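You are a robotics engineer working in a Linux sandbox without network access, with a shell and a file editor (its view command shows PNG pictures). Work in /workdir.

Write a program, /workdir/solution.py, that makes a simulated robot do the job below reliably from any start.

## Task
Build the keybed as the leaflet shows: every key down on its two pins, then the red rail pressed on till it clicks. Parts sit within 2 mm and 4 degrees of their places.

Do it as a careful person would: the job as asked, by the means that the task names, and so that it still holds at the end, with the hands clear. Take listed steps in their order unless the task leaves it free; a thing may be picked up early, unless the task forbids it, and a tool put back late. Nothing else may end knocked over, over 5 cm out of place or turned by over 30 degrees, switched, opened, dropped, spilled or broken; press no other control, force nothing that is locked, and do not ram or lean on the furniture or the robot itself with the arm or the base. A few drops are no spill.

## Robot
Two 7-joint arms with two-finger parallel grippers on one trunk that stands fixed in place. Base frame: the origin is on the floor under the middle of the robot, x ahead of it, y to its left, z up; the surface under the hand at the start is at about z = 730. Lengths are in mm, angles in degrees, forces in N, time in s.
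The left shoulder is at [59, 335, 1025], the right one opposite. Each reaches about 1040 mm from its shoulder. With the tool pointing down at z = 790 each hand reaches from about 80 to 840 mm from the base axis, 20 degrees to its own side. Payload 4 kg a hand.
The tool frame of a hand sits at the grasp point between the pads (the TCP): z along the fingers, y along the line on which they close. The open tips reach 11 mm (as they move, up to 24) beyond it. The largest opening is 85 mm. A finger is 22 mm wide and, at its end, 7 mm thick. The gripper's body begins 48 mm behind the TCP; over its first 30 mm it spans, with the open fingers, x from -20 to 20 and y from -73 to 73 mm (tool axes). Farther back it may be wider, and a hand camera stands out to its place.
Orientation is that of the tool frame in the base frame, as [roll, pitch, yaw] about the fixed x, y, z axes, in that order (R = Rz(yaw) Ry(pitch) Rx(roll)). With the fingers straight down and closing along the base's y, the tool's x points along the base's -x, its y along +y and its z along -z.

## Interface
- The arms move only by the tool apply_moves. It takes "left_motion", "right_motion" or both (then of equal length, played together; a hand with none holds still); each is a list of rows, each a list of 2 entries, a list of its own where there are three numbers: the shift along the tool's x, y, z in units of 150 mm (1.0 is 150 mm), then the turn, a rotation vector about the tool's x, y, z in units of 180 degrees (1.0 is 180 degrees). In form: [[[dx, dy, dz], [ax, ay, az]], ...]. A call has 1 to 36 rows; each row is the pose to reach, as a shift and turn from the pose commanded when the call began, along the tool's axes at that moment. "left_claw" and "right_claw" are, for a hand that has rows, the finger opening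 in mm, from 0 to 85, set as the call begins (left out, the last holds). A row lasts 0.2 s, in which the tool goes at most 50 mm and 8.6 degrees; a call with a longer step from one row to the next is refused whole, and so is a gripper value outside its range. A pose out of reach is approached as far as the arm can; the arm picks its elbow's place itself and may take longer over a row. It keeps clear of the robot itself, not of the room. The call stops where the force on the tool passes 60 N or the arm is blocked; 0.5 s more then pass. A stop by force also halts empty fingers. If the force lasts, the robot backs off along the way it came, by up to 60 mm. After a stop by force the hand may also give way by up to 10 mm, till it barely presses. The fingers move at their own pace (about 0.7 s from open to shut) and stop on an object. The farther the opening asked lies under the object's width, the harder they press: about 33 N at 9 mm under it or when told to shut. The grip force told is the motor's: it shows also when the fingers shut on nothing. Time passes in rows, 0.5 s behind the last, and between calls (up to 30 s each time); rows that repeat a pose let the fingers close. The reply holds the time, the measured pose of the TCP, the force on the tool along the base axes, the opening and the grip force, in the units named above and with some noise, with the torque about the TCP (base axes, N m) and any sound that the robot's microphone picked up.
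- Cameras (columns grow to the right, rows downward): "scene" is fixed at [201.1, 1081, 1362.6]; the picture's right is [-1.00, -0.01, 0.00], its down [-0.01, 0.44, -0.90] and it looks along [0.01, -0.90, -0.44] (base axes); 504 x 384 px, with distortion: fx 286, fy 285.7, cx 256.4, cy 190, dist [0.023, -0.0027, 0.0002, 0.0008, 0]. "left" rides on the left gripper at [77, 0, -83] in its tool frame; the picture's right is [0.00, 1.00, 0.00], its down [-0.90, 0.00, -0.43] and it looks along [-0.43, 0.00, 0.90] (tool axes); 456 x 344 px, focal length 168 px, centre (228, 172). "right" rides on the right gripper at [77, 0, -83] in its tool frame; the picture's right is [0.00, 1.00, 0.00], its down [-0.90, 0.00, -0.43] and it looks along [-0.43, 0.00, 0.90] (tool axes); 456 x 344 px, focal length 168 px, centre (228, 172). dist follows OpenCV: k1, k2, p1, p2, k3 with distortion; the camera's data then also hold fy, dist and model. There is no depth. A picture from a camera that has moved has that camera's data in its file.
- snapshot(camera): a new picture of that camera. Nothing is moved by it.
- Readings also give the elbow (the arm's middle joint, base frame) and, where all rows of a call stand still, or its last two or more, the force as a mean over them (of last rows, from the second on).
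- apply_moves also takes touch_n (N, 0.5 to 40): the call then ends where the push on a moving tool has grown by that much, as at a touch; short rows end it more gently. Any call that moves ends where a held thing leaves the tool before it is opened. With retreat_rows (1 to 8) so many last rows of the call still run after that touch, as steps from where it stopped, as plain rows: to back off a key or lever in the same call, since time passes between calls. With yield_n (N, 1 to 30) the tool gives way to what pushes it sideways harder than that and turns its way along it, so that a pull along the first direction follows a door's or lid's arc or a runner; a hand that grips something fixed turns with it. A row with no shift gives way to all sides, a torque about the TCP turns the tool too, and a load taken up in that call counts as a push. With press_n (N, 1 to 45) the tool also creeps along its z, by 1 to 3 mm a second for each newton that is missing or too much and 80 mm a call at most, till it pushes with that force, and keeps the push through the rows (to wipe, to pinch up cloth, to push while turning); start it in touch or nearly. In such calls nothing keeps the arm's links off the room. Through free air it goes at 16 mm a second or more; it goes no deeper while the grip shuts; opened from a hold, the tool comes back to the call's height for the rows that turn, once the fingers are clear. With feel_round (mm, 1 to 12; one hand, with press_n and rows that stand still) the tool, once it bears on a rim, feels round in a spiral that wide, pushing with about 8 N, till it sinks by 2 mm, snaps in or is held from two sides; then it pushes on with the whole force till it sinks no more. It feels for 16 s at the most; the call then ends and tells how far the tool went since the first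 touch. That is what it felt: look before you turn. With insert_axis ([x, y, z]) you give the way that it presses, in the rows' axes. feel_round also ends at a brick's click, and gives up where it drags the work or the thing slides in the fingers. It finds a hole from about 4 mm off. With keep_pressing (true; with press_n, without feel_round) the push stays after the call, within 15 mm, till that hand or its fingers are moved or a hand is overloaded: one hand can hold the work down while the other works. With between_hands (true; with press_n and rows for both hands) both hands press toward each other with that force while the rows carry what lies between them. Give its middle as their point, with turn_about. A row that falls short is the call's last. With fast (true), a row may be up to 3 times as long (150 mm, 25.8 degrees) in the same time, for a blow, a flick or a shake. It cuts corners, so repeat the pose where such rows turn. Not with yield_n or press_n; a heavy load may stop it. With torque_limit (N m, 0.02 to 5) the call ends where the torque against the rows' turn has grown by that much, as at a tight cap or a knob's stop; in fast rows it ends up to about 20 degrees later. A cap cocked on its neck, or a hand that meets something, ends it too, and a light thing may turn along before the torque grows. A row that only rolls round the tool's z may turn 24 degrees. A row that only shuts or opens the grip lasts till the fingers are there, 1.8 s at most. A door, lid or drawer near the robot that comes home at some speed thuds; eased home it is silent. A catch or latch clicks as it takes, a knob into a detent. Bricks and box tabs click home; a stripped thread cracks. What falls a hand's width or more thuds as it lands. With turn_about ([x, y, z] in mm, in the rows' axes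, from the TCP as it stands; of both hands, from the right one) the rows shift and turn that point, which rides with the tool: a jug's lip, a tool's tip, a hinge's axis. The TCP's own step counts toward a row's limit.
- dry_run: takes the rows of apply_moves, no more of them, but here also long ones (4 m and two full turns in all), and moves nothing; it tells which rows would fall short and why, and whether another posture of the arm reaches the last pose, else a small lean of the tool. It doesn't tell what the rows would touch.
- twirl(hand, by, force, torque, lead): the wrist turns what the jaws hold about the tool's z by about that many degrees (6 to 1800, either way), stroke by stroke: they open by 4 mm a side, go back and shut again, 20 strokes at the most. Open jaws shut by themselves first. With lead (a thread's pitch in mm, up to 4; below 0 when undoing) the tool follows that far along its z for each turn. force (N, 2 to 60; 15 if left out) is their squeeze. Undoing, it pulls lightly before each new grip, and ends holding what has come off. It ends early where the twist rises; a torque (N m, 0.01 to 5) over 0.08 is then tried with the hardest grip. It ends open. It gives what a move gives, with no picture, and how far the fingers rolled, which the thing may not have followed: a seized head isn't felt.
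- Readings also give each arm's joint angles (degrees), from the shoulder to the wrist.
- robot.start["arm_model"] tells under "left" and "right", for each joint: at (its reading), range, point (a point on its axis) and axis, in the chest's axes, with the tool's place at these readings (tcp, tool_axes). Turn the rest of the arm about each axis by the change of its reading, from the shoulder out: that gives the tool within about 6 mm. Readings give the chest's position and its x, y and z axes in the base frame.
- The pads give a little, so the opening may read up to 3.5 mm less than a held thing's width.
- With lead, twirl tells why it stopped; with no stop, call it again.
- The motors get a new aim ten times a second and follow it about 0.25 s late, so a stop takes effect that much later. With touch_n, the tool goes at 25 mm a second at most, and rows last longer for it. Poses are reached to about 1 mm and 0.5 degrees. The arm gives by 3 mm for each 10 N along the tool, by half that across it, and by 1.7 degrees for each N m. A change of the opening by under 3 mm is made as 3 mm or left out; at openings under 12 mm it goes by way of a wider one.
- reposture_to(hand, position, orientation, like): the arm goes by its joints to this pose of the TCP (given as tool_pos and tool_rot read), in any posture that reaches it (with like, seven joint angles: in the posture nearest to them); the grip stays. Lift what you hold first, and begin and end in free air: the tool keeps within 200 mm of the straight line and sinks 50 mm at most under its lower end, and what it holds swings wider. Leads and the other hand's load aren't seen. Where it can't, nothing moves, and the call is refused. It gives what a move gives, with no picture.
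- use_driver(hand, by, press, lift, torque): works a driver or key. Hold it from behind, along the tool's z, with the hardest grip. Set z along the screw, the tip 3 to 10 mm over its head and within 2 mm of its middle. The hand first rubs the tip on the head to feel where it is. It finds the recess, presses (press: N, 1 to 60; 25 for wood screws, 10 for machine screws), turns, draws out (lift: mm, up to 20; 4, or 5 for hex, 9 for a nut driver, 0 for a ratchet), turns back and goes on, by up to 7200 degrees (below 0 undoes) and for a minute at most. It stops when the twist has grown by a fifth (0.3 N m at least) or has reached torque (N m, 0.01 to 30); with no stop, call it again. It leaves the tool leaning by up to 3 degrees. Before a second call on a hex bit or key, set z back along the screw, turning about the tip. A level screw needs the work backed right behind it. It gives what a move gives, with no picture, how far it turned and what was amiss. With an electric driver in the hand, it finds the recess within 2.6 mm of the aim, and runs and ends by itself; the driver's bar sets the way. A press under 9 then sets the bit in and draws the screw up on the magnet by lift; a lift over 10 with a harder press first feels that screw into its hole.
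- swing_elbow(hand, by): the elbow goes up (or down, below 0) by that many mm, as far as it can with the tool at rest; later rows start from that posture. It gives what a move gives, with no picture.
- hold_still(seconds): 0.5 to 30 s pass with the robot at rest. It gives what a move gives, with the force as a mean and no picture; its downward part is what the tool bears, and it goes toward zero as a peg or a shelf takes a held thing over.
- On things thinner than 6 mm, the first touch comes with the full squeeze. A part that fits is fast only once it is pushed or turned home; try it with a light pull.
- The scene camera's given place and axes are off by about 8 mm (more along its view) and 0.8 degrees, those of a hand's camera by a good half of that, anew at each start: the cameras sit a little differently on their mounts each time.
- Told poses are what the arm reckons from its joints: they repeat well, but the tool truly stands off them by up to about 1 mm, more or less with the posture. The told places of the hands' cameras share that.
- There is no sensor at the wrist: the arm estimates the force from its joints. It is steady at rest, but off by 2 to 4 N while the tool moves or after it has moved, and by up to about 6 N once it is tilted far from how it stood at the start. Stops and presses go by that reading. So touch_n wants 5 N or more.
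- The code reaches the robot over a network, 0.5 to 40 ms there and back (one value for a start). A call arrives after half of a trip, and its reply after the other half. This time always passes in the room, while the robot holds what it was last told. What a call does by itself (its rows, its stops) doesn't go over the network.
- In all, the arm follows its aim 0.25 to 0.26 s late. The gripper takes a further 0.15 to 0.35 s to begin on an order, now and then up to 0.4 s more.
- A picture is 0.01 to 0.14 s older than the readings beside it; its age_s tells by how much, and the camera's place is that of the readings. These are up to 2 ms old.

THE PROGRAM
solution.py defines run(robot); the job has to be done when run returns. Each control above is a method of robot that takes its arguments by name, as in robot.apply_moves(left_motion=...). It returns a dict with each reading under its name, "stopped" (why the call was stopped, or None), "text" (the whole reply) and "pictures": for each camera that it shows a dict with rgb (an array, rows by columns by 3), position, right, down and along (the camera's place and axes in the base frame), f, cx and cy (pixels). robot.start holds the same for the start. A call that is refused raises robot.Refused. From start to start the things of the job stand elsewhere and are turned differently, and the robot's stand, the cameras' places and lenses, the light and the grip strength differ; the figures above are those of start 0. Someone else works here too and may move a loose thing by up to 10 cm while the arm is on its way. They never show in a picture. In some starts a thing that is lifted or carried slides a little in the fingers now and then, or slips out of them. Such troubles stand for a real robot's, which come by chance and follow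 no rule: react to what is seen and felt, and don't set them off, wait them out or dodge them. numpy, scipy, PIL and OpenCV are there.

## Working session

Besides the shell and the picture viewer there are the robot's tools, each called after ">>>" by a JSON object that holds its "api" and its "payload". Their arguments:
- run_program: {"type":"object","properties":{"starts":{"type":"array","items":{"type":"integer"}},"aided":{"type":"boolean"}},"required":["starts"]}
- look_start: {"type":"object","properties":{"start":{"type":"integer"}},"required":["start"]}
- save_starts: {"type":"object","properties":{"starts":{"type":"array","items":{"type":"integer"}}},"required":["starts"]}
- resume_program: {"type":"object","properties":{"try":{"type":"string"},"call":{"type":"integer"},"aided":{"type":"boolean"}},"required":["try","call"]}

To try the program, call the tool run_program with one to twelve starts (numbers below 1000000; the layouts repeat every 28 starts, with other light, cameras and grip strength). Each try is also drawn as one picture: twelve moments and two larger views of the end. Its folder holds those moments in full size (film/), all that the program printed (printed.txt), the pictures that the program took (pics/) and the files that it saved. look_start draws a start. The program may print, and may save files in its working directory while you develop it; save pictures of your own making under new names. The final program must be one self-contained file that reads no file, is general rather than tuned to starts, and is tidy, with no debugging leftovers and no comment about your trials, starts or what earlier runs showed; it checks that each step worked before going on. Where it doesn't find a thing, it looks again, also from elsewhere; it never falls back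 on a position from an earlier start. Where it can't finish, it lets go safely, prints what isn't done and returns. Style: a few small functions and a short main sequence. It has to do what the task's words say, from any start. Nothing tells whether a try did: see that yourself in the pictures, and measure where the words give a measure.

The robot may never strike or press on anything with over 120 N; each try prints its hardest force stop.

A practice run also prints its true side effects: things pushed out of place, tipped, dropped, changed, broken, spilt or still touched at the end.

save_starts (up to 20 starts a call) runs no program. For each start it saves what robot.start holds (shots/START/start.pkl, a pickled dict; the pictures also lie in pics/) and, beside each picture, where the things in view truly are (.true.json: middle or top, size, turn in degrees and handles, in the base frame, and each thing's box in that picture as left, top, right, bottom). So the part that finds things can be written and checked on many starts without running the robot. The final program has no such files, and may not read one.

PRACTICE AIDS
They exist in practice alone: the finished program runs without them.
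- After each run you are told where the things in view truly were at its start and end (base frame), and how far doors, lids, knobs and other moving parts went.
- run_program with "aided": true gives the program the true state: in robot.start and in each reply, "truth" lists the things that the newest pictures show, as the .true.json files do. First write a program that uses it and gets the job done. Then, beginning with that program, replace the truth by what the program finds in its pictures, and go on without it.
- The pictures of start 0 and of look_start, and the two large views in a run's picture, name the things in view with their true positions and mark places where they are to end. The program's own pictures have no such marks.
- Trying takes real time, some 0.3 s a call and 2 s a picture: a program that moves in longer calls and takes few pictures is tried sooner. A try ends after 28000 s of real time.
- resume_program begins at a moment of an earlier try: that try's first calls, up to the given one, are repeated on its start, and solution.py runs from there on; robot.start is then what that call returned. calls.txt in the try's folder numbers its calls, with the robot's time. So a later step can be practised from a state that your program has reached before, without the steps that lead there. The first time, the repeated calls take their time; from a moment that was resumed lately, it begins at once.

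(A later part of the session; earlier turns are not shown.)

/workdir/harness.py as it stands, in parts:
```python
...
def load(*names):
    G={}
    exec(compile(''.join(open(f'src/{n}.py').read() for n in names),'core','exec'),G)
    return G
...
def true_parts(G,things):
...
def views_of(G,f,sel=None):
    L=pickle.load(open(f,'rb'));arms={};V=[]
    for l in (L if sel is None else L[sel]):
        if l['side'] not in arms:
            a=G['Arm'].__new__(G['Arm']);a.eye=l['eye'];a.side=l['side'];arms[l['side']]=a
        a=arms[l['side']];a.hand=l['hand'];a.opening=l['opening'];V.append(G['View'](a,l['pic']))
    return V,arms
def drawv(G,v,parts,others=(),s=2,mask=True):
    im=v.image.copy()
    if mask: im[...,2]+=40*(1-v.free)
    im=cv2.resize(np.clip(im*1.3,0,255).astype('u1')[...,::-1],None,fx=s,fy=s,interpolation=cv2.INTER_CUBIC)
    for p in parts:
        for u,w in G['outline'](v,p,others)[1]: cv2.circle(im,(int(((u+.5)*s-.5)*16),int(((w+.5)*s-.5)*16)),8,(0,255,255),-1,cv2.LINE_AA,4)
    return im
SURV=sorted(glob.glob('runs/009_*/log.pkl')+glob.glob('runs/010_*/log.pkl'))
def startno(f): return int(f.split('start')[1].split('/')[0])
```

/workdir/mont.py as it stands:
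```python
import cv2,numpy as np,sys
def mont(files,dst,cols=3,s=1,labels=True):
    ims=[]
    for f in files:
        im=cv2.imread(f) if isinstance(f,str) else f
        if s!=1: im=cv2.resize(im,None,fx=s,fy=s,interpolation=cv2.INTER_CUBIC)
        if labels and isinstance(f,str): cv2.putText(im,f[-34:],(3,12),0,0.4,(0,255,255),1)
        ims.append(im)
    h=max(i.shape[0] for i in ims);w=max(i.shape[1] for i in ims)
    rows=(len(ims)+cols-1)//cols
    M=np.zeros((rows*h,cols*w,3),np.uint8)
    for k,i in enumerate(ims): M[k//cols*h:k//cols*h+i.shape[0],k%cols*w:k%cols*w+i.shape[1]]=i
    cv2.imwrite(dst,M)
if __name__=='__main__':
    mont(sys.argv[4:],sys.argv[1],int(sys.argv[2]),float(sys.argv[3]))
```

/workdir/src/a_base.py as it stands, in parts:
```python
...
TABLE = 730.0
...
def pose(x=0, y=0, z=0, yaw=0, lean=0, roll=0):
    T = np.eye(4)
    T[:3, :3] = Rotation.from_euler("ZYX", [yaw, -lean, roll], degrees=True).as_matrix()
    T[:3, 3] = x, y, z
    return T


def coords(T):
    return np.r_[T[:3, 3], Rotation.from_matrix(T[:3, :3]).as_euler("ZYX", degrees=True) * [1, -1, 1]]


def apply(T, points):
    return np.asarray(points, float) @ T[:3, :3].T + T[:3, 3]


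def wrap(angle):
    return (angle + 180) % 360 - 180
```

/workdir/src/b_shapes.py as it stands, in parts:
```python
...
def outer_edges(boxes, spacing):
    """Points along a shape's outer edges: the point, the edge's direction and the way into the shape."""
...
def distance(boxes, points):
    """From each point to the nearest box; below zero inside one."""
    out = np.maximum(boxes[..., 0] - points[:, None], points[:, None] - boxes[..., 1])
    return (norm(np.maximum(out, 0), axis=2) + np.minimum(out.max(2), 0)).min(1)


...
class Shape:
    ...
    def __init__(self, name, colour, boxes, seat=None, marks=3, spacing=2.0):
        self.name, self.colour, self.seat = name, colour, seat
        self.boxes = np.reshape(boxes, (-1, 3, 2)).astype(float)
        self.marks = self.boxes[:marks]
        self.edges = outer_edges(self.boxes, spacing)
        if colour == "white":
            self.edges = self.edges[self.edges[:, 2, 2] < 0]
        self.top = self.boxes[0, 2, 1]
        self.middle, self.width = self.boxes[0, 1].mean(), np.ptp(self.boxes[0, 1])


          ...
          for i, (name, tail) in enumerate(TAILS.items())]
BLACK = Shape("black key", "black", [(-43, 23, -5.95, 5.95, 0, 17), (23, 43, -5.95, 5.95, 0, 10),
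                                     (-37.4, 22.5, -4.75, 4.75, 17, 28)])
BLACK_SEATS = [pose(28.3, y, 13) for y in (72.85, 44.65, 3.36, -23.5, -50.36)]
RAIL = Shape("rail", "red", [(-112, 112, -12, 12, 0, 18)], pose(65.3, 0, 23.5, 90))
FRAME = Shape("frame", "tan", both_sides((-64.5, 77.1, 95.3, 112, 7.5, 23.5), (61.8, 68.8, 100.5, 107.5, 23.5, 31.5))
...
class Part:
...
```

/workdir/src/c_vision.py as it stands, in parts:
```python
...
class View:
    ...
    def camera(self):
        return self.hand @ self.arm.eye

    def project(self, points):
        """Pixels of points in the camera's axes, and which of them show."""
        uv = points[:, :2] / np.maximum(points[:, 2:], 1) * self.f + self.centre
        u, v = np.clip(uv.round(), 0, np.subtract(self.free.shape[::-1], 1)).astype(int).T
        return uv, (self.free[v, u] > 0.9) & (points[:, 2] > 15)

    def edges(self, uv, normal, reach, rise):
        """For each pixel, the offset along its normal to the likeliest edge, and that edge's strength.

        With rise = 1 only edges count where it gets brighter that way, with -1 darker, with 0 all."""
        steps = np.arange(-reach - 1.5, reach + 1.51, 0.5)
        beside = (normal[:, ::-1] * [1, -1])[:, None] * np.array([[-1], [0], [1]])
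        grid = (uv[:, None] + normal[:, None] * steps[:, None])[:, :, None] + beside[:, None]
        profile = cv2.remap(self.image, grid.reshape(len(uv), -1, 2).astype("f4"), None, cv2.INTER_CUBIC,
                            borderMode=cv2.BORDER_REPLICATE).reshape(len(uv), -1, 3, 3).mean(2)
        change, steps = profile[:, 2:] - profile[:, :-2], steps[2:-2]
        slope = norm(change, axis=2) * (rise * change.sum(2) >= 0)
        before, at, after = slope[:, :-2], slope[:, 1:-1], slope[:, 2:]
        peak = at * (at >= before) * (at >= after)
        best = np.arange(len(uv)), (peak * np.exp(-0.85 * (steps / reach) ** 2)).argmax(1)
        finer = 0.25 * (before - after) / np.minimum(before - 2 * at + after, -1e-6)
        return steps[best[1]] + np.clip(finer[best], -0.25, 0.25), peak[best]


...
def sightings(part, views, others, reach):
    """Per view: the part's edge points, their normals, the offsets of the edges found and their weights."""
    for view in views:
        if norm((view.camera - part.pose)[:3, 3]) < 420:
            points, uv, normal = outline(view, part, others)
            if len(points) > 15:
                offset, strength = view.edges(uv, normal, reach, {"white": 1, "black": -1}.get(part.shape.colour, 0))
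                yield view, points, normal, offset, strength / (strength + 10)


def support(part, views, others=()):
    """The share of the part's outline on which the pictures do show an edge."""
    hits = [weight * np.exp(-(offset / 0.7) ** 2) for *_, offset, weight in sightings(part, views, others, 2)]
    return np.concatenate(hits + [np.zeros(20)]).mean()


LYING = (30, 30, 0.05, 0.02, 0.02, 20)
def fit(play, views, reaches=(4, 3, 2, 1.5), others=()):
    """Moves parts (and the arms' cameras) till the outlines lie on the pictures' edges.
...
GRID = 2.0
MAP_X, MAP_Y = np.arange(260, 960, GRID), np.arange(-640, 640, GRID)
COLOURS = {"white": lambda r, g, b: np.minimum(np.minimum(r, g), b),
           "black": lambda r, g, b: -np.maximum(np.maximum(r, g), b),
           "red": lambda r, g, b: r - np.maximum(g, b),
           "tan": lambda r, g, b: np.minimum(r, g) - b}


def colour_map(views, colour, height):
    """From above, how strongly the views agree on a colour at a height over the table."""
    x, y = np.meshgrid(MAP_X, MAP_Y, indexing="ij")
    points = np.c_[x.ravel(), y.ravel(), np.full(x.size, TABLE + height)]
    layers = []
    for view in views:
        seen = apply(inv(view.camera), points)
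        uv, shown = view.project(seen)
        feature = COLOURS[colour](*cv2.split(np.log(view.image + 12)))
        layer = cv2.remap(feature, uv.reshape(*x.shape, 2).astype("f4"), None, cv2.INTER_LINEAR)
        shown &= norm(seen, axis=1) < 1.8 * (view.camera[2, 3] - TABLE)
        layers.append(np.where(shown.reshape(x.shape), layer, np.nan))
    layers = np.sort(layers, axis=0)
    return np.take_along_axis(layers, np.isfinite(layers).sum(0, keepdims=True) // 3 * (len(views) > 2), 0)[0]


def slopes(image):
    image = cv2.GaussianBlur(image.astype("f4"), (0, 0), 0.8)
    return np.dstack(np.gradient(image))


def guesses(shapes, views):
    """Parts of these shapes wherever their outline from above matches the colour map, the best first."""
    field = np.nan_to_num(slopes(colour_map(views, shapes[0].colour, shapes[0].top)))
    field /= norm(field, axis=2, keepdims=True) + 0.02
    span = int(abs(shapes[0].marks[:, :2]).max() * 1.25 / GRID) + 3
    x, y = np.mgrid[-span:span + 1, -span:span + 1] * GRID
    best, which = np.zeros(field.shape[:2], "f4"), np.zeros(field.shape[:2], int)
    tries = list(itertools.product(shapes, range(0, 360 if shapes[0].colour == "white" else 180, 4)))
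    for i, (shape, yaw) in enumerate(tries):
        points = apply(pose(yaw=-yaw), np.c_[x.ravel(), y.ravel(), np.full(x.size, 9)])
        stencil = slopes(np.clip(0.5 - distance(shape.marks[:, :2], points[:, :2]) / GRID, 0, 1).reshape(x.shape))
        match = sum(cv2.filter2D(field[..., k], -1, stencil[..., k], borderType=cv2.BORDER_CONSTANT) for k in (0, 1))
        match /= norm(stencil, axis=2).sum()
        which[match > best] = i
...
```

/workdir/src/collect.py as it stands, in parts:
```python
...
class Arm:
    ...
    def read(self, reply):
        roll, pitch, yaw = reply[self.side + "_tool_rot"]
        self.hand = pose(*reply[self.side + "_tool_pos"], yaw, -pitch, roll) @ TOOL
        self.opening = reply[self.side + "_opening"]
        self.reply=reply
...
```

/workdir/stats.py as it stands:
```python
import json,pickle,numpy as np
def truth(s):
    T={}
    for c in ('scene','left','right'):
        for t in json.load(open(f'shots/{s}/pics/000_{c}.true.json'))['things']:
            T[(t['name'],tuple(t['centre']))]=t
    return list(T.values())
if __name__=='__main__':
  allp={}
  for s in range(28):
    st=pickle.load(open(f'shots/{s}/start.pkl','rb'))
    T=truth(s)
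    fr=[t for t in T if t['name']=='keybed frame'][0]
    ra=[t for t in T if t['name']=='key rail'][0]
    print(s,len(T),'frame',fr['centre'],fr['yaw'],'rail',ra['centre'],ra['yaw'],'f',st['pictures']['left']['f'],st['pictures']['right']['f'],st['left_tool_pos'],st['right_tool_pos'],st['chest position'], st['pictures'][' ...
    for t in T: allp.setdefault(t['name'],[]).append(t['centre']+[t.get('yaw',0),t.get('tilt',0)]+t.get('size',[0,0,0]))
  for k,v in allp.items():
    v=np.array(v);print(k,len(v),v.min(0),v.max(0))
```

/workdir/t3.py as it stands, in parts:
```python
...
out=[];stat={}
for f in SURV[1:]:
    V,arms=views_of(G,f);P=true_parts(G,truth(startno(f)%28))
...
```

View /workdir/v/a.png

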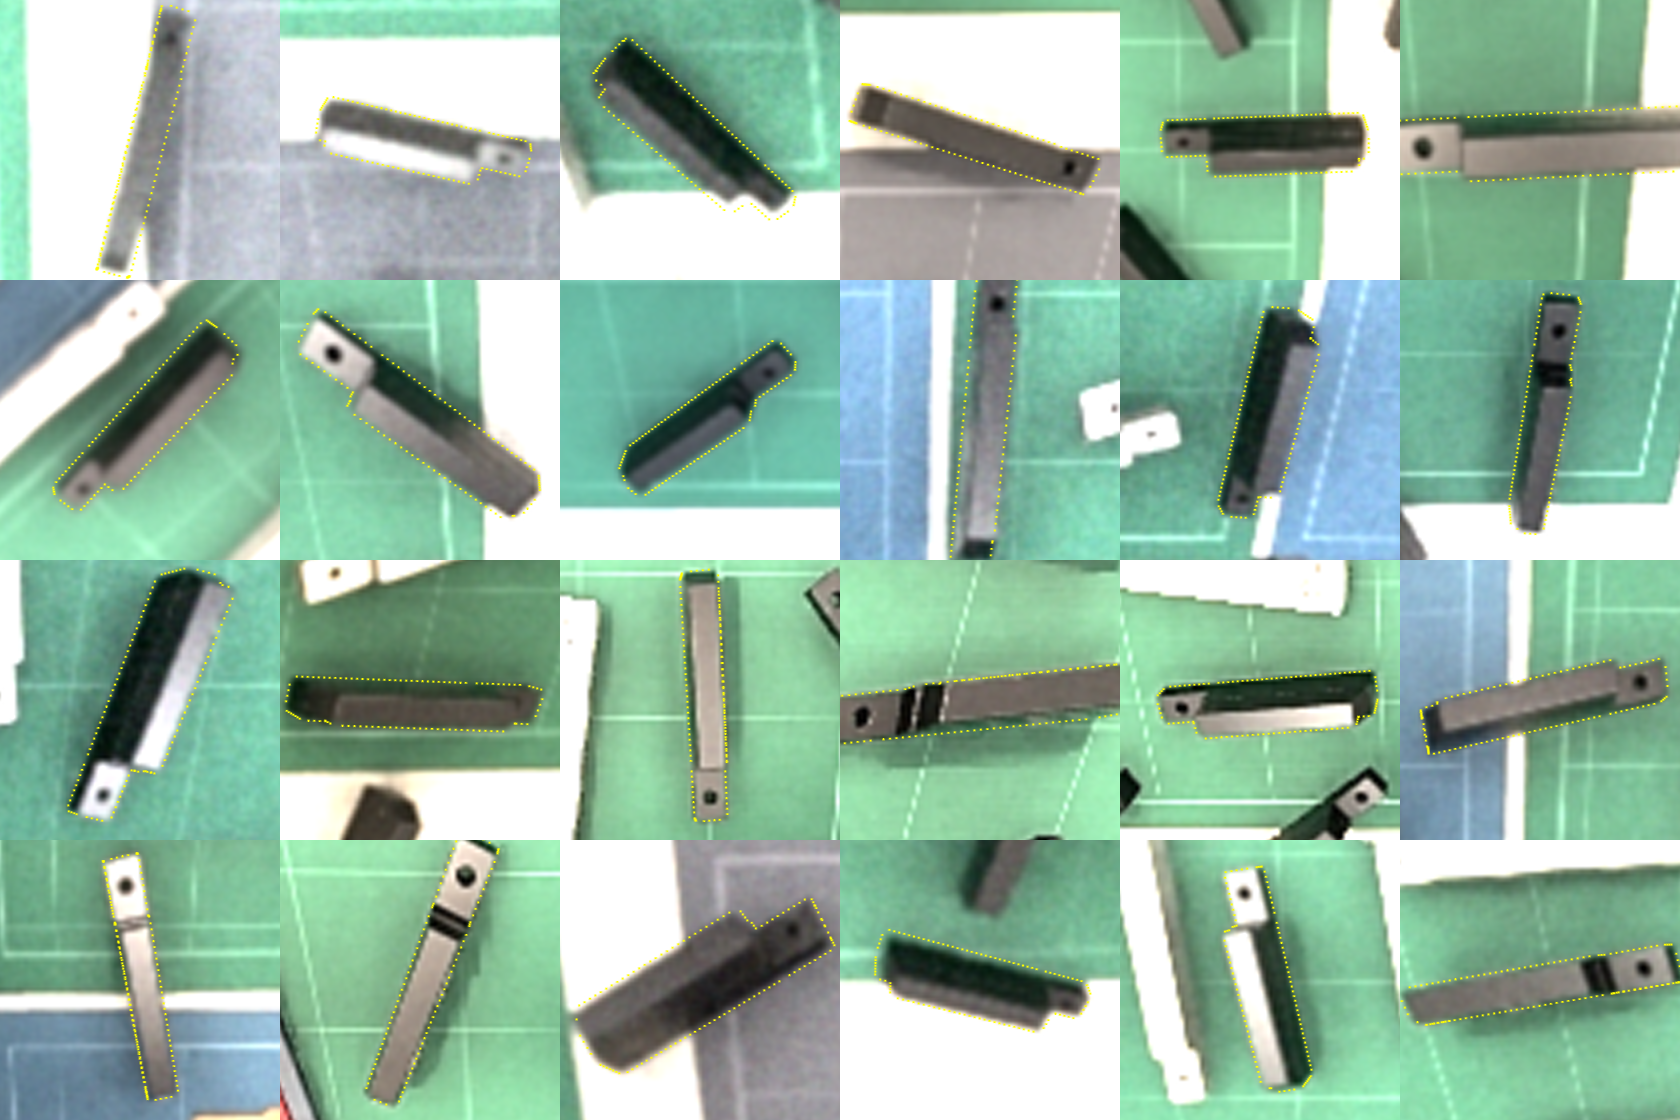

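```bash
cd /workdir && python3 - <<'EOF'
s=open('src/b_shapes.py').read()
s=s.replace('''        self.edges = outer_edges(self.boxes, spacing)
        if colour == "white":
            self.edges = self.edges[self.edges[:, 2, 2] < 0]
''','''        self.edges = outer_edges(self.boxes, spacing)
        self.edges = self.edges[self.edges[:, 0, 2] > {"white": 9, "tan": 9}.get(colour, 0)]
        if colour == "white":
            self.edges = self.edges[self.edges[:, 2, 2] < 0]
''')
s=s.replace("[(-43, 23, -5.95, 5.95, 0, 17), (23, 43, -5.95, 5.95, 0, 10),","[(-43, 23, -5.95, 5.95, 0.7, 17), (23, 43, -5.95, 5.95, 0.7, 10),").replace("(-37.4, 22.5, -4.75","(-37.4, 22, -4.75").replace("(-112, 112, -12, 12, 0, 18)","(-112, 112, -12, 12, 0.9, 18)")
open('src/b_shapes.py','w').write(s)
s=open('src/c_vision.py').read()
s=s.replace('''        With rise = 1 only edges count where it gets brighter that way, with -1 darker, with 0 all."""''','''        With rise, only edges count where it gets brighter that way."""''')
s=s.replace('{"white": 1, "black": -1}.get(part.shape.colour, 0)','part.shape.colour == "white"')
open('src/c_vision.py','w').write(s)
EOF
cat >> harness.py <<'EOF'
def calibrated(G,f):
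    V,arms=views_of(G,f);P=true_parts(G,truth(startno(f)%28));eyes,poses=pickle.load(open(f.replace('log','cal'),'rb'))
    for s,a in arms.items(): a.eye=eyes[s]
    for p,t in zip(P,poses): p.pose=t
    return V,arms,P
EOF
cat > t4.py <<'EOF'
from harness import *
G=load('a_base','b_shapes','stub','c_vision');globals().update(G)
x, y = np.meshgrid(MAP_X, MAP_Y, indexing="ij")
def layers(views,fn,height):
    points = np.c_[x.ravel(), y.ravel(), np.full(x.size, TABLE + height)];L=[]
    for view in views:
        seen = apply(inv(view.camera), points);uv, shown = view.project(seen)
        layer = cv2.remap(fn(*cv2.split(np.log(view.image + 12))), uv.reshape(*x.shape, 2).astype("f4"), None, cv2.INTER_LINEAR)
        shown &= norm(seen, axis=1) < 1.8 * (view.camera[2, 3] - TABLE);L.append(np.where(shown.reshape(x.shape), layer, np.nan))
    return np.sort(L,axis=0)
mx=lambda r,g,b:np.maximum(np.maximum(r,g),b);mn=lambda r,g,b:np.minimum(np.minimum(r,g),b)
F={'max':lambda *c:-mx(*c),'sat':lambda *c:.5*mn(*c)-1.5*mx(*c)}
res={}
xs,ys=np.mgrid[-30:31,-30:31]*GRID
ST=[]
for yaw in range(0,180,6):
    p=apply(pose(yaw=-yaw),np.c_[xs.ravel(),ys.ravel(),0*xs.ravel()]).reshape(61,61,3);u,v=p[...,0],p[...,1]
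    ST.append([((abs(u-c)<18)&(abs(v-d)<w)).astype('f4') for c,d,w in ((-18,0,4.5),(18,0,4.5),(-18,15,3),(-18,-15,3),(18,15,3),(18,-15,3),(-68,0,5),(68,0,5))])
ims=[]
for f in SURV:
    V,arms,P=calibrated(G,f);B=np.array([p.pose[:2,3] for p in P if p.shape is BLACK])
    for fn in F:
      for h in (8,15):
        L=layers(V,F[fn],h);n=np.isfinite(L).sum(0,keepdims=True)
        for q in (.34,.5,.7):
            m=np.take_along_axis(L,(n*q).astype(int),0)[0];med=np.nanmedian(m);m=np.where(n[0]>=2,m,med).astype('f4')
            if fn=='sat' and h==8 and q==.5 and len(ims)<6: ims.append(cv2.cvtColor(np.clip((m-med)*150+100,0,255).astype('u1')[::-1,::-1],cv2.COLOR_GRAY2BGR))
            m=np.clip(m,med-.1,med+1)
            best=np.full(m.shape,-9,'f4')
            for st in ST:
                a=[cv2.filter2D(m,-1,k/k.sum()) for k in st]
                best=np.maximum(best,np.minimum(a[0]-np.maximum(a[2],a[3]),a[1]-np.maximum(a[4],a[5]))+.5*(np.minimum(a[0]-a[6],a[1]-a[7])))
            pk=np.argwhere((best==cv2.dilate(best,np.ones((13,13))))&(best>0.01));pk=pk[np.argsort(-best[tuple(pk.T)])];xy=np.c_[MAP_X[pk[:,0]],MAP_Y[pk[:,1]]]
            D=norm(B[:,None]-xy[None],axis=2)<16;rank=np.where(D.any(1),D.argmax(1),99)
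            res.setdefault((fn,h,q),[]).append(int(rank.max())+1)
for k,v in res.items(): print(k,v)
mont(ims,'v/a.png',2)
EOF
python3 t4.py
```

```text
Traceback (most recent call last):
  File "/workdir/t4.py", line 21, in <module>
    V,arms,P=calibrated(G,f);B=np.array([p.pose[:2,3] for p in P if p.shape is BLACK])
             ~~~~~~~~~~^^^^^
  File "/workdir/harness.py", line 37, in calibrated
    V,arms=views_of(G,f);P=true_parts(G,truth(startno(f)%28));eyes,poses=pickle.load(open(f.replace('log','cal'),'rb'))
                                                                                     ~~~~^^^^^^^^^^^^^^^^^^^^^^^^^^^^^
FileNotFoundError: [Errno 2] No such file or directory: 'runs/009_start28/cal.pkl'
```

View /workdir/v/a.png

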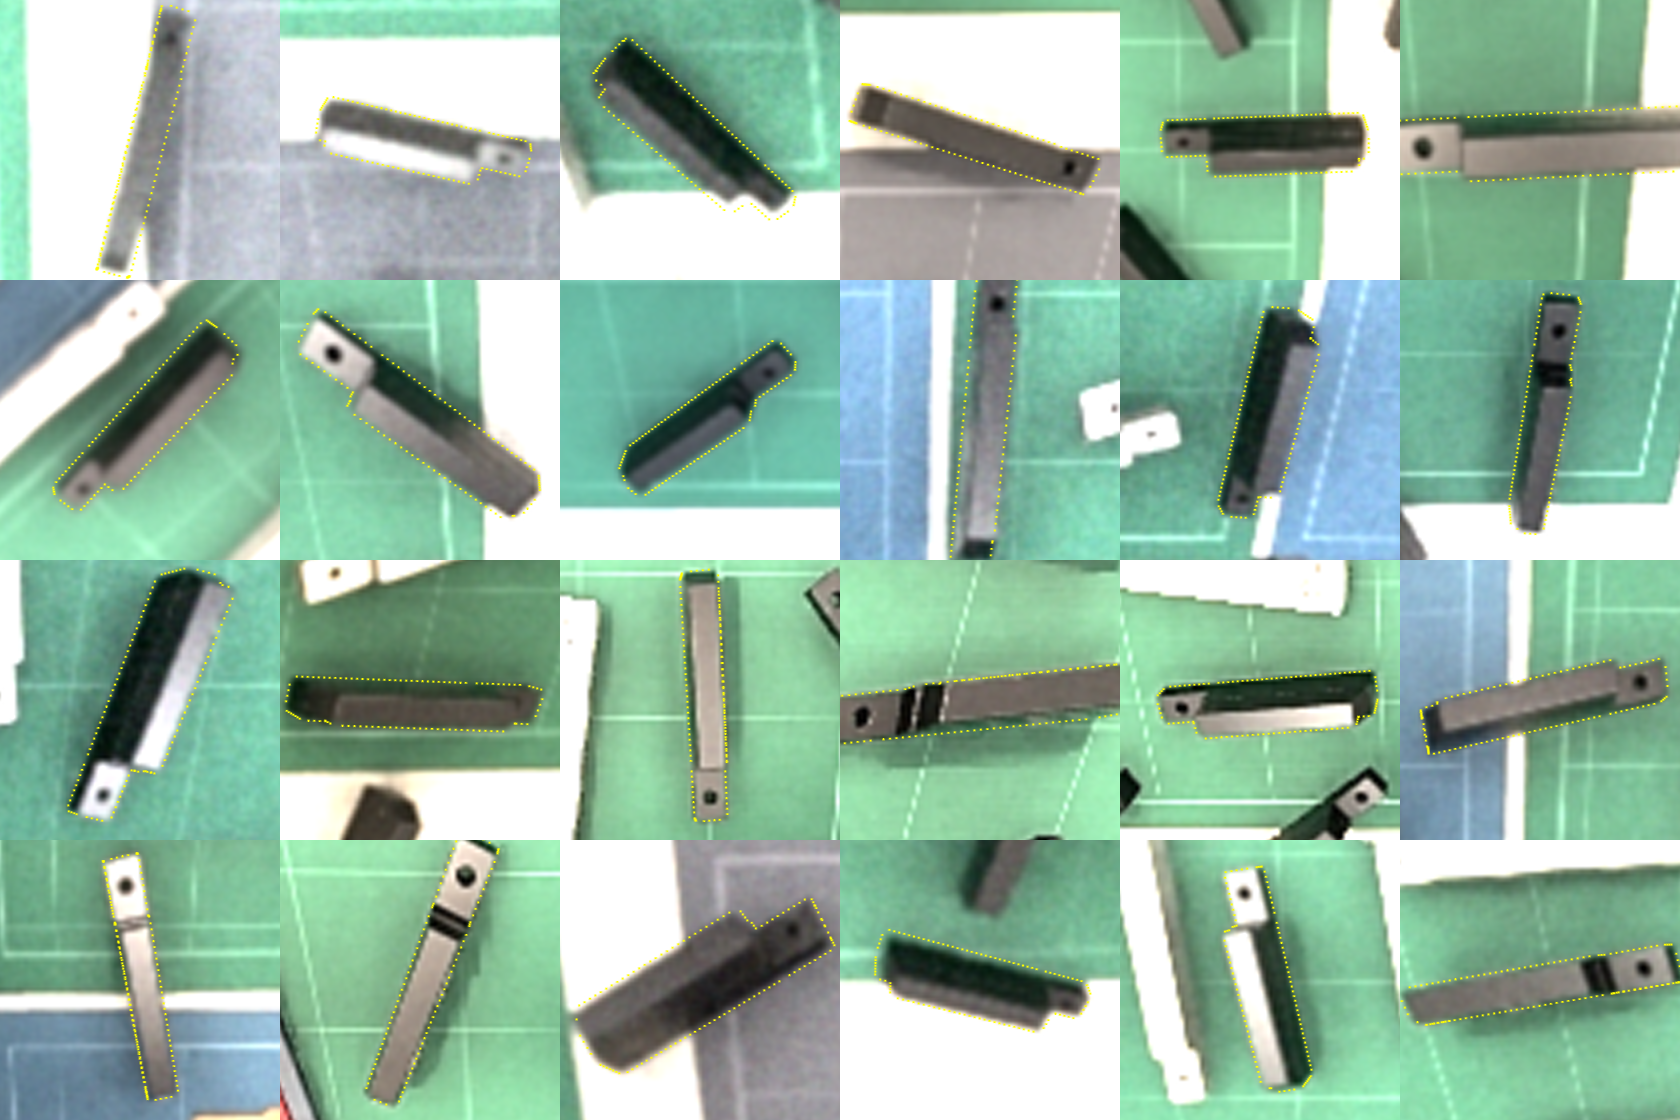

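```bash
cd /workdir && sed -i 's/SURV\[1:\]/SURV/' t3.py && python3 t3.py | grep -E "^(black|red)" && python3 t4.py && cp v/a.png v/c.png
```

```text
black 0 4.8 28.0 n 8000 med 0.30 mad 0.40 w 0.72
black 0 6.0 0.7 n 13635 med 0.22 mad 0.30 w 0.75
black 0 6.0 10.0 n 2649 med 0.28 mad 0.35 w 0.69
black 0 6.0 17.0 n 2197 med 0.46 mad 0.84 w 0.70
black 1 -37.4 28.0 n 380 med 0.10 mad 0.68 w 0.78
black 1 -43.0 0.7 n 586 med 0.39 mad 0.47 w 0.82
black 1 -43.0 17.0 n 556 med 0.27 mad 0.40 w 0.80
black 1 22.0 28.0 n 358 med 0.67 mad 0.54 w 0.72
black 1 43.0 0.7 n 556 med 0.55 mad 0.44 w 0.79
black 1 43.0 10.0 n 804 med 0.52 mad 0.51 w 0.72
black 2 -37.4 0 n 552 med -1.19 mad 1.10 w 0.76
black 2 -43.0 0 n 2487 med 0.53 mad 0.41 w 0.81
black 2 22.0 0 n 576 med 0.21 mad 0.42 w 0.78
black 2 23.0 0 n 514 med 0.82 mad 0.46 w 0.75
black 2 43.0 0 n 1087 med 0.56 mad 0.43 w 0.75
red 0 12.0 0.9 n 5843 med 0.35 mad 0.27 w 0.76
red 0 12.0 18.0 n 12046 med -0.07 mad 0.30 w 0.82
red 1 -112.0 18.0 n 444 med 0.01 mad 0.30 w 0.82
red 1 112.0 18.0 n 405 med 0.00 mad 0.29 w 0.82
red 2 112.0 0 n 153 med 0.83 mad 0.50 w 0.79
('max', 8, 0.34) [15, 7, 11, 5, 9, 9, 12, 9, 9, 8, 5, 100, 100]
('max', 8, 0.5) [19, 8, 21, 11, 9, 7, 12, 7, 10, 9, 6, 13, 18]
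('max', 8, 0.7) [27, 7, 21, 20, 13, 13, 100, 16, 12, 9, 14, 100, 24]
('max', 15, 0.34) [100, 7, 12, 8, 10, 10, 100, 10, 10, 12, 5, 100, 16]
('max', 15, 0.5) [88, 9, 13, 18, 8, 6, 120, 9, 11, 10, 8, 100, 17]
('max', 15, 0.7) [104, 9, 12, 28, 15, 11, 100, 25, 12, 13, 15, 100, 22]
('sat', 8, 0.34) [100, 8, 12, 5, 8, 8, 96, 8, 11, 14, 6, 100, 100]
('sat', 8, 0.5) [100, 11, 28, 10, 8, 10, 108, 5, 12, 10, 5, 14, 55]
('sat', 8, 0.7) [64, 15, 32, 16, 21, 15, 100, 17, 42, 10, 15, 18, 42]
('sat', 15, 0.34) [100, 7, 17, 7, 8, 9, 102, 7, 13, 13, 6, 100, 100]
('sat', 15, 0.5) [100, 8, 23, 15, 6, 8, 162, 13, 12, 8, 8, 100, 100]
('sat', 15, 0.7) [124, 16, 24, 29, 19, 18, 120, 31, 52, 15, 15, 100, 100]
```

```bash
cd /workdir && python3 - <<'EOF'
s=open('src/c_vision.py').read()
a=s.index('COLOURS = ');
s=s[:a]+'''COLOURS = {"white": lambda r, g, b: np.minimum(np.minimum(r, g), b),
           "black": lambda r, g, b: -np.maximum(np.maximum(r, g), b),
           "red": lambda r, g, b: r - np.maximum(g, b),
           "green": lambda r, g, b: g - np.maximum(r, b),
           "tan": lambda r, g, b: np.minimum(r, g) - b}


def colour_map(views, colour, height):
    """From above, how strongly most views show a colour at a height over the table (0: as the rest of it)."""
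    x, y = np.meshgrid(MAP_X, MAP_Y, indexing="ij")
    points = np.c_[x.ravel(), y.ravel(), np.full(x.size, TABLE + height)]
    layers = []
    for view in views:
        seen = apply(inv(view.camera), points)
        uv, shown = view.project(seen)
        feature = COLOURS[colour](*cv2.split(np.log(view.image + 12)))
        layer = cv2.remap(feature, uv.reshape(*x.shape, 2).astype("f4"), None, cv2.INTER_LINEAR)
        shown &= norm(seen, axis=1) < 1.8 * (view.camera[2, 3] - TABLE)
        layers.append(np.where(shown.reshape(x.shape), layer, np.nan))
    count = np.isfinite(layers).sum(0)
    agreed = np.take_along_axis(np.sort(layers, axis=0), count[None] // (2 if colour == "black" else 3), 0)[0]
    return np.where(count > 1, agreed - np.nanmedian(agreed), 0)


def slopes(image):
    return np.dstack(np.gradient(cv2.GaussianBlur(image.astype("f4"), (0, 0), 0.8)))


def guesses(shapes, views):
    """Parts of these shapes wherever their outline from above matches the colour map, the best first."""
    colour = shapes[0].colour
    shown = colour_map(views, colour, 8 if colour == "black" else shapes[0].top).clip(-0.1)
    field = slopes(shown)
    field = np.dstack([field / (norm(field, axis=2, keepdims=True) + EPS), (shown / CAP).clip(0, 1)])
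    span = int(abs(shapes[0].marks[:, :2]).max() * 1.25 / GRID) + 3
    grid = np.mgrid[-span:span + 1, -span:span + 1].transpose(1, 2, 0) * GRID
    best, which = np.zeros(shown.shape, "f4"), np.zeros(shown.shape, int)
    tries = list(itertools.product(shapes, range(0, 360 if colour in ("white", "tan") else 180, 4)))
    for i, (shape, yaw) in enumerate(tries):
        points = grid.reshape(-1, 2) @ pose(yaw=yaw)[:2, :2]
        inside = np.clip(0.5 - distance(shape.marks[:, :2], points) / GRID, 0, 1).reshape(grid.shape[:2])
        rim = slopes(inside)
        stencil = np.dstack([rim / norm(rim, axis=2).sum(), inside / inside.sum()])
        dx, dy, filled = (cv2.filter2D(field[..., k], -1, stencil[..., k]) for k in range(3))
        match = (dx + dy) * filled
        which[match > best] = i
        best = np.maximum(best, match)
    peaks = np.argwhere((best == cv2.dilate(best, np.ones((7, 7)))) & (best > 0.1))
    for i, j in sorted(peaks, key=lambda peak: -best[tuple(peak)]):
        shape, yaw = tries[which[i, j]]
        part = Part(shape, pose(MAP_X[i], MAP_Y[j], TABLE, yaw))
        part.match = best[i, j]
        yield part

EPS,CAP=.02,.5
def gap(part, other):
    return distance(other.shape.boxes, apply(inv(other.pose) @ part.pose, part.shape.edges[:, 0])).min()
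'''
open('src/c_vision.py','w').write(s)
EOF
cat > t5.py <<'EOF'
from harness import *
G=load('a_base','b_shapes','stub','c_vision');globals().update(G)
for f in SURV:
    V,arms,P=calibrated(G,f);B=[p for p in P if p.shape is BLACK];O=[p for p in P if p.shape is not BLACK];line=str(startno(f))
    for eps,cap in ((.02,.5),(.05,.5),(.02,.3)):
        G['EPS'],G['CAP']=eps,cap
        gs=list(itertools.islice((g for g in guesses([BLACK],V) if all(gap(g,o)>0 for o in O)),50))
        D=np.array([[norm((p.pose-g.pose)[:2,3])<14 and abs(wrap(2*(coords(p.pose)[3]-coords(g.pose)[3])))<20 for g in gs] for p in B])
        line+=' '+str(sorted(np.where(D.any(1),D.argmax(1),99).tolist()))
        if eps==.02 and cap==.5: keep=gs[:25]
    print(line);res=[]
    for g in keep:
        both=[Part(BLACK,g.pose@pose(yaw=a)) for a in (0,180)]
        for b in both: fit({b:LYING},V,(5,4,3,2,1.5),O)
        sc=[support(b,V,O) for b in both];b=both[int(np.argmax(sc))]
        ok=any(norm((p.pose-b.pose)[:2,3])<2.5 and abs(wrap(coords(p.pose)[3]-coords(b.pose)[3]))<3 for p in B)
        res.append((max(sc),min(sc),ok,g.match,len(list(sightings(b,V,O,2))),b))
    acc=[];out=''
    for r in sorted(res,key=lambda r:-r[0]):
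        if all(gap(r[-1],a)>0 for a in acc) and len(acc)<9: acc.append(r[-1]);out+=f'{r[0]*100:.0f}/{r[1]*100:.0f}{"*" if r[2] else ""}({r[3]*100:.0f},{r[4]}) '
    print('     ',out)
EOF
python3 t5.py
```

```text
28 [0, 1, 3, 6, 9] [0, 1, 3, 5, 9] [0, 1, 4, 15, 16]
      59/48*(79,7) 48/39*(65,4) 44/37*(65,6) 42/33*(69,6) 36/31*(74,7) 33/33(56,2) 32/30(57,2) 31/28(62,5) 31/22(69,2) 
29 [0, 1, 2, 3, 4] [0, 1, 2, 3, 4] [0, 1, 2, 3, 7]
      62/60(84,2) 47/39*(68,8) 44/37*(74,6) 44/37*(81,4) 38/32(46,5) 38/38(47,2) 27/25(63,2) 25/21(58,5) 25/21(68,4) 
30 [0, 1, 2, 3, 15] [0, 1, 2, 3, 14] [0, 1, 2, 3, 15]
      60/49*(79,6) 57/47*(52,6) 56/47*(77,5) 55/44*(77,9) 50/42*(69,7) 38/36(67,2) 35/33(54,2) 33/22(55,3) 31/19(50,2) 
33 [0, 1, 2, 4, 10] [0, 1, 2, 3, 9] [0, 1, 2, 8, 25]
      57/45*(62,7) 56/48*(69,7) 49/44*(73,4) 44/42(48,2) 42/39*(80,5) 39/37(42,2) 33/27(53,6) 31/30(53,5) 29/26(40,5) 
37 [0, 1, 2, 3, 4] [0, 1, 2, 4, 5] [0, 1, 2, 5, 8]
      55/47*(72,3) 54/44*(78,5) 53/45*(66,8) 53/41*(69,8) 50/42*(71,6) 42/38(44,1) 27/25(63,3) 26/24(37,2) 24/22(38,3) 
38 [0, 1, 2, 6, 7] [0, 1, 2, 6, 8] [0, 1, 5, 11, 13]
      71/58*(60,5) 62/47*(61,6) 56/47*(79,7) 54/45*(76,6) 52/43*(66,6) 30/26(59,3) 30/27(43,2) 27/24(48,6) 27/22(47,6) 
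39 [1, 2, 3, 4, 99] [1, 2, 3, 4, 99] [1, 2, 3, 4, 99]
      60/48*(73,7) 54/43*(68,6) 48/37*(78,6) 48/39*(73,6) 47/40(62,3) 30/28(49,3) 27/26(48,2) 24/23(51,3) 23/23(80,3) 
42 [0, 1, 2, 5, 8] [0, 1, 2, 5, 9] [0, 1, 4, 5, 9]
      73/64*(75,6) 68/56*(66,7) 67/53*(55,6) 61/49*(72,6) 58/47*(77,5) 46/40(55,2) 38/37(51,2) 28/27(42,6) 27/20(52,2) 
44 [0, 1, 2, 3, 4] [0, 1, 2, 3, 4] [0, 1, 2, 5, 6]
      60/49*(73,5) 44/37*(73,5) 43/37*(80,6) 42/35*(81,5) 42/35*(74,7) 39/38(55,2) 35/34(57,2) 30/29(51,8) 28/28(56,6) 
46 [0, 1, 2, 4, 8] [0, 1, 2, 4, 8] [0, 1, 2, 4, 11]
      63/50*(80,6) 63/49*(78,6) 53/44*(56,8) 50/39*(78,8) 50/41*(65,7) 32/31(77,2) 23/18(49,5) 23/21(43,4) 22/21(42,3) 
49 [0, 1, 2, 3, 11] [0, 1, 2, 3, 9] [0, 1, 2, 4, 23]
      76/60*(54,3) 65/52*(79,6) 54/44*(71,8) 53/42*(69,7) 52/42*(78,6) 41/39(44,2) 40/37(47,2) 36/36(49,2) 27/26(51,5) 
52 [1, 2, 3, 4, 5] [1, 2, 3, 4, 5] [1, 2, 3, 4, 5]
      66/54*(73,5) 64/52*(74,5) 50/39*(71,5) 48/40*(68,6) 48/40*(76,6) 36/25(52,2) 25/21(57,3) 25/21(79,3) 22/16(50,6) 
55 [2, 3, 4, 7, 8] [1, 2, 4, 6, 7] [2, 3, 4, 8, 12]
      57/46*(73,5) 52/42*(75,7) 50/42*(60,7) 49/41*(58,6) 33/32(61,2) 32/31(56,2) 31/28(76,2) 27/20(52,3) 26/19(46,7) 
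```

```bash
cd /workdir && cat > t6.py <<'EOF'
from harness import *
G=load('a_base','b_shapes','stub','c_vision');globals().update(G)
out=[]
for s,xy in ((39,(858,253)),(55,(671,198)),(55,(788,162)),(28,(630,178)),(28,(529,271))):
    f=[f for f in SURV if startno(f)==s][0];V,arms,P=calibrated(G,f);p=min(P,key=lambda p:norm(p.pose[:2,3]-xy));row=[]
    print(s,coords(p.pose).round(1),support(p,V,P))
    for v,pts,n,off,w in sorted(sightings(p,V,P,2),key=lambda s:-len(s[1]))[:6]:
        c=v.project(apply(inv(v.camera)@p.pose,[[0,0,12]]))[0][0].astype(int)+40
        im=np.pad(drawv(G,v,[p],P,3,False),((120,120),(120,120),(0,0)));row.append(im[(c[1]-40)*3:(c[1]+40)*3,(c[0]-40)*3:(c[0]+40)*3])
    out+=row+[0*row[0]]*(6-len(row))
mont(out,'v/a.png',6)
EOF
python3 t6.py
```

```text
39 [857.6 252.8 730.   12.6   0.    0. ] 0.5673261745930034
55 [671.6 199.1 730.  114.3   0.   -0. ] 0.5023008040292253
55 [788.9 162.1 730.  133.9   0.   -0. ] 0.5683152661995217
28 [630.6 177.8 730.   12.4  -0.    0. ] 0.3634643928348368
28 [529.6 270.6 730.    2.5   0.    0. ] 0.41945272025245045
```

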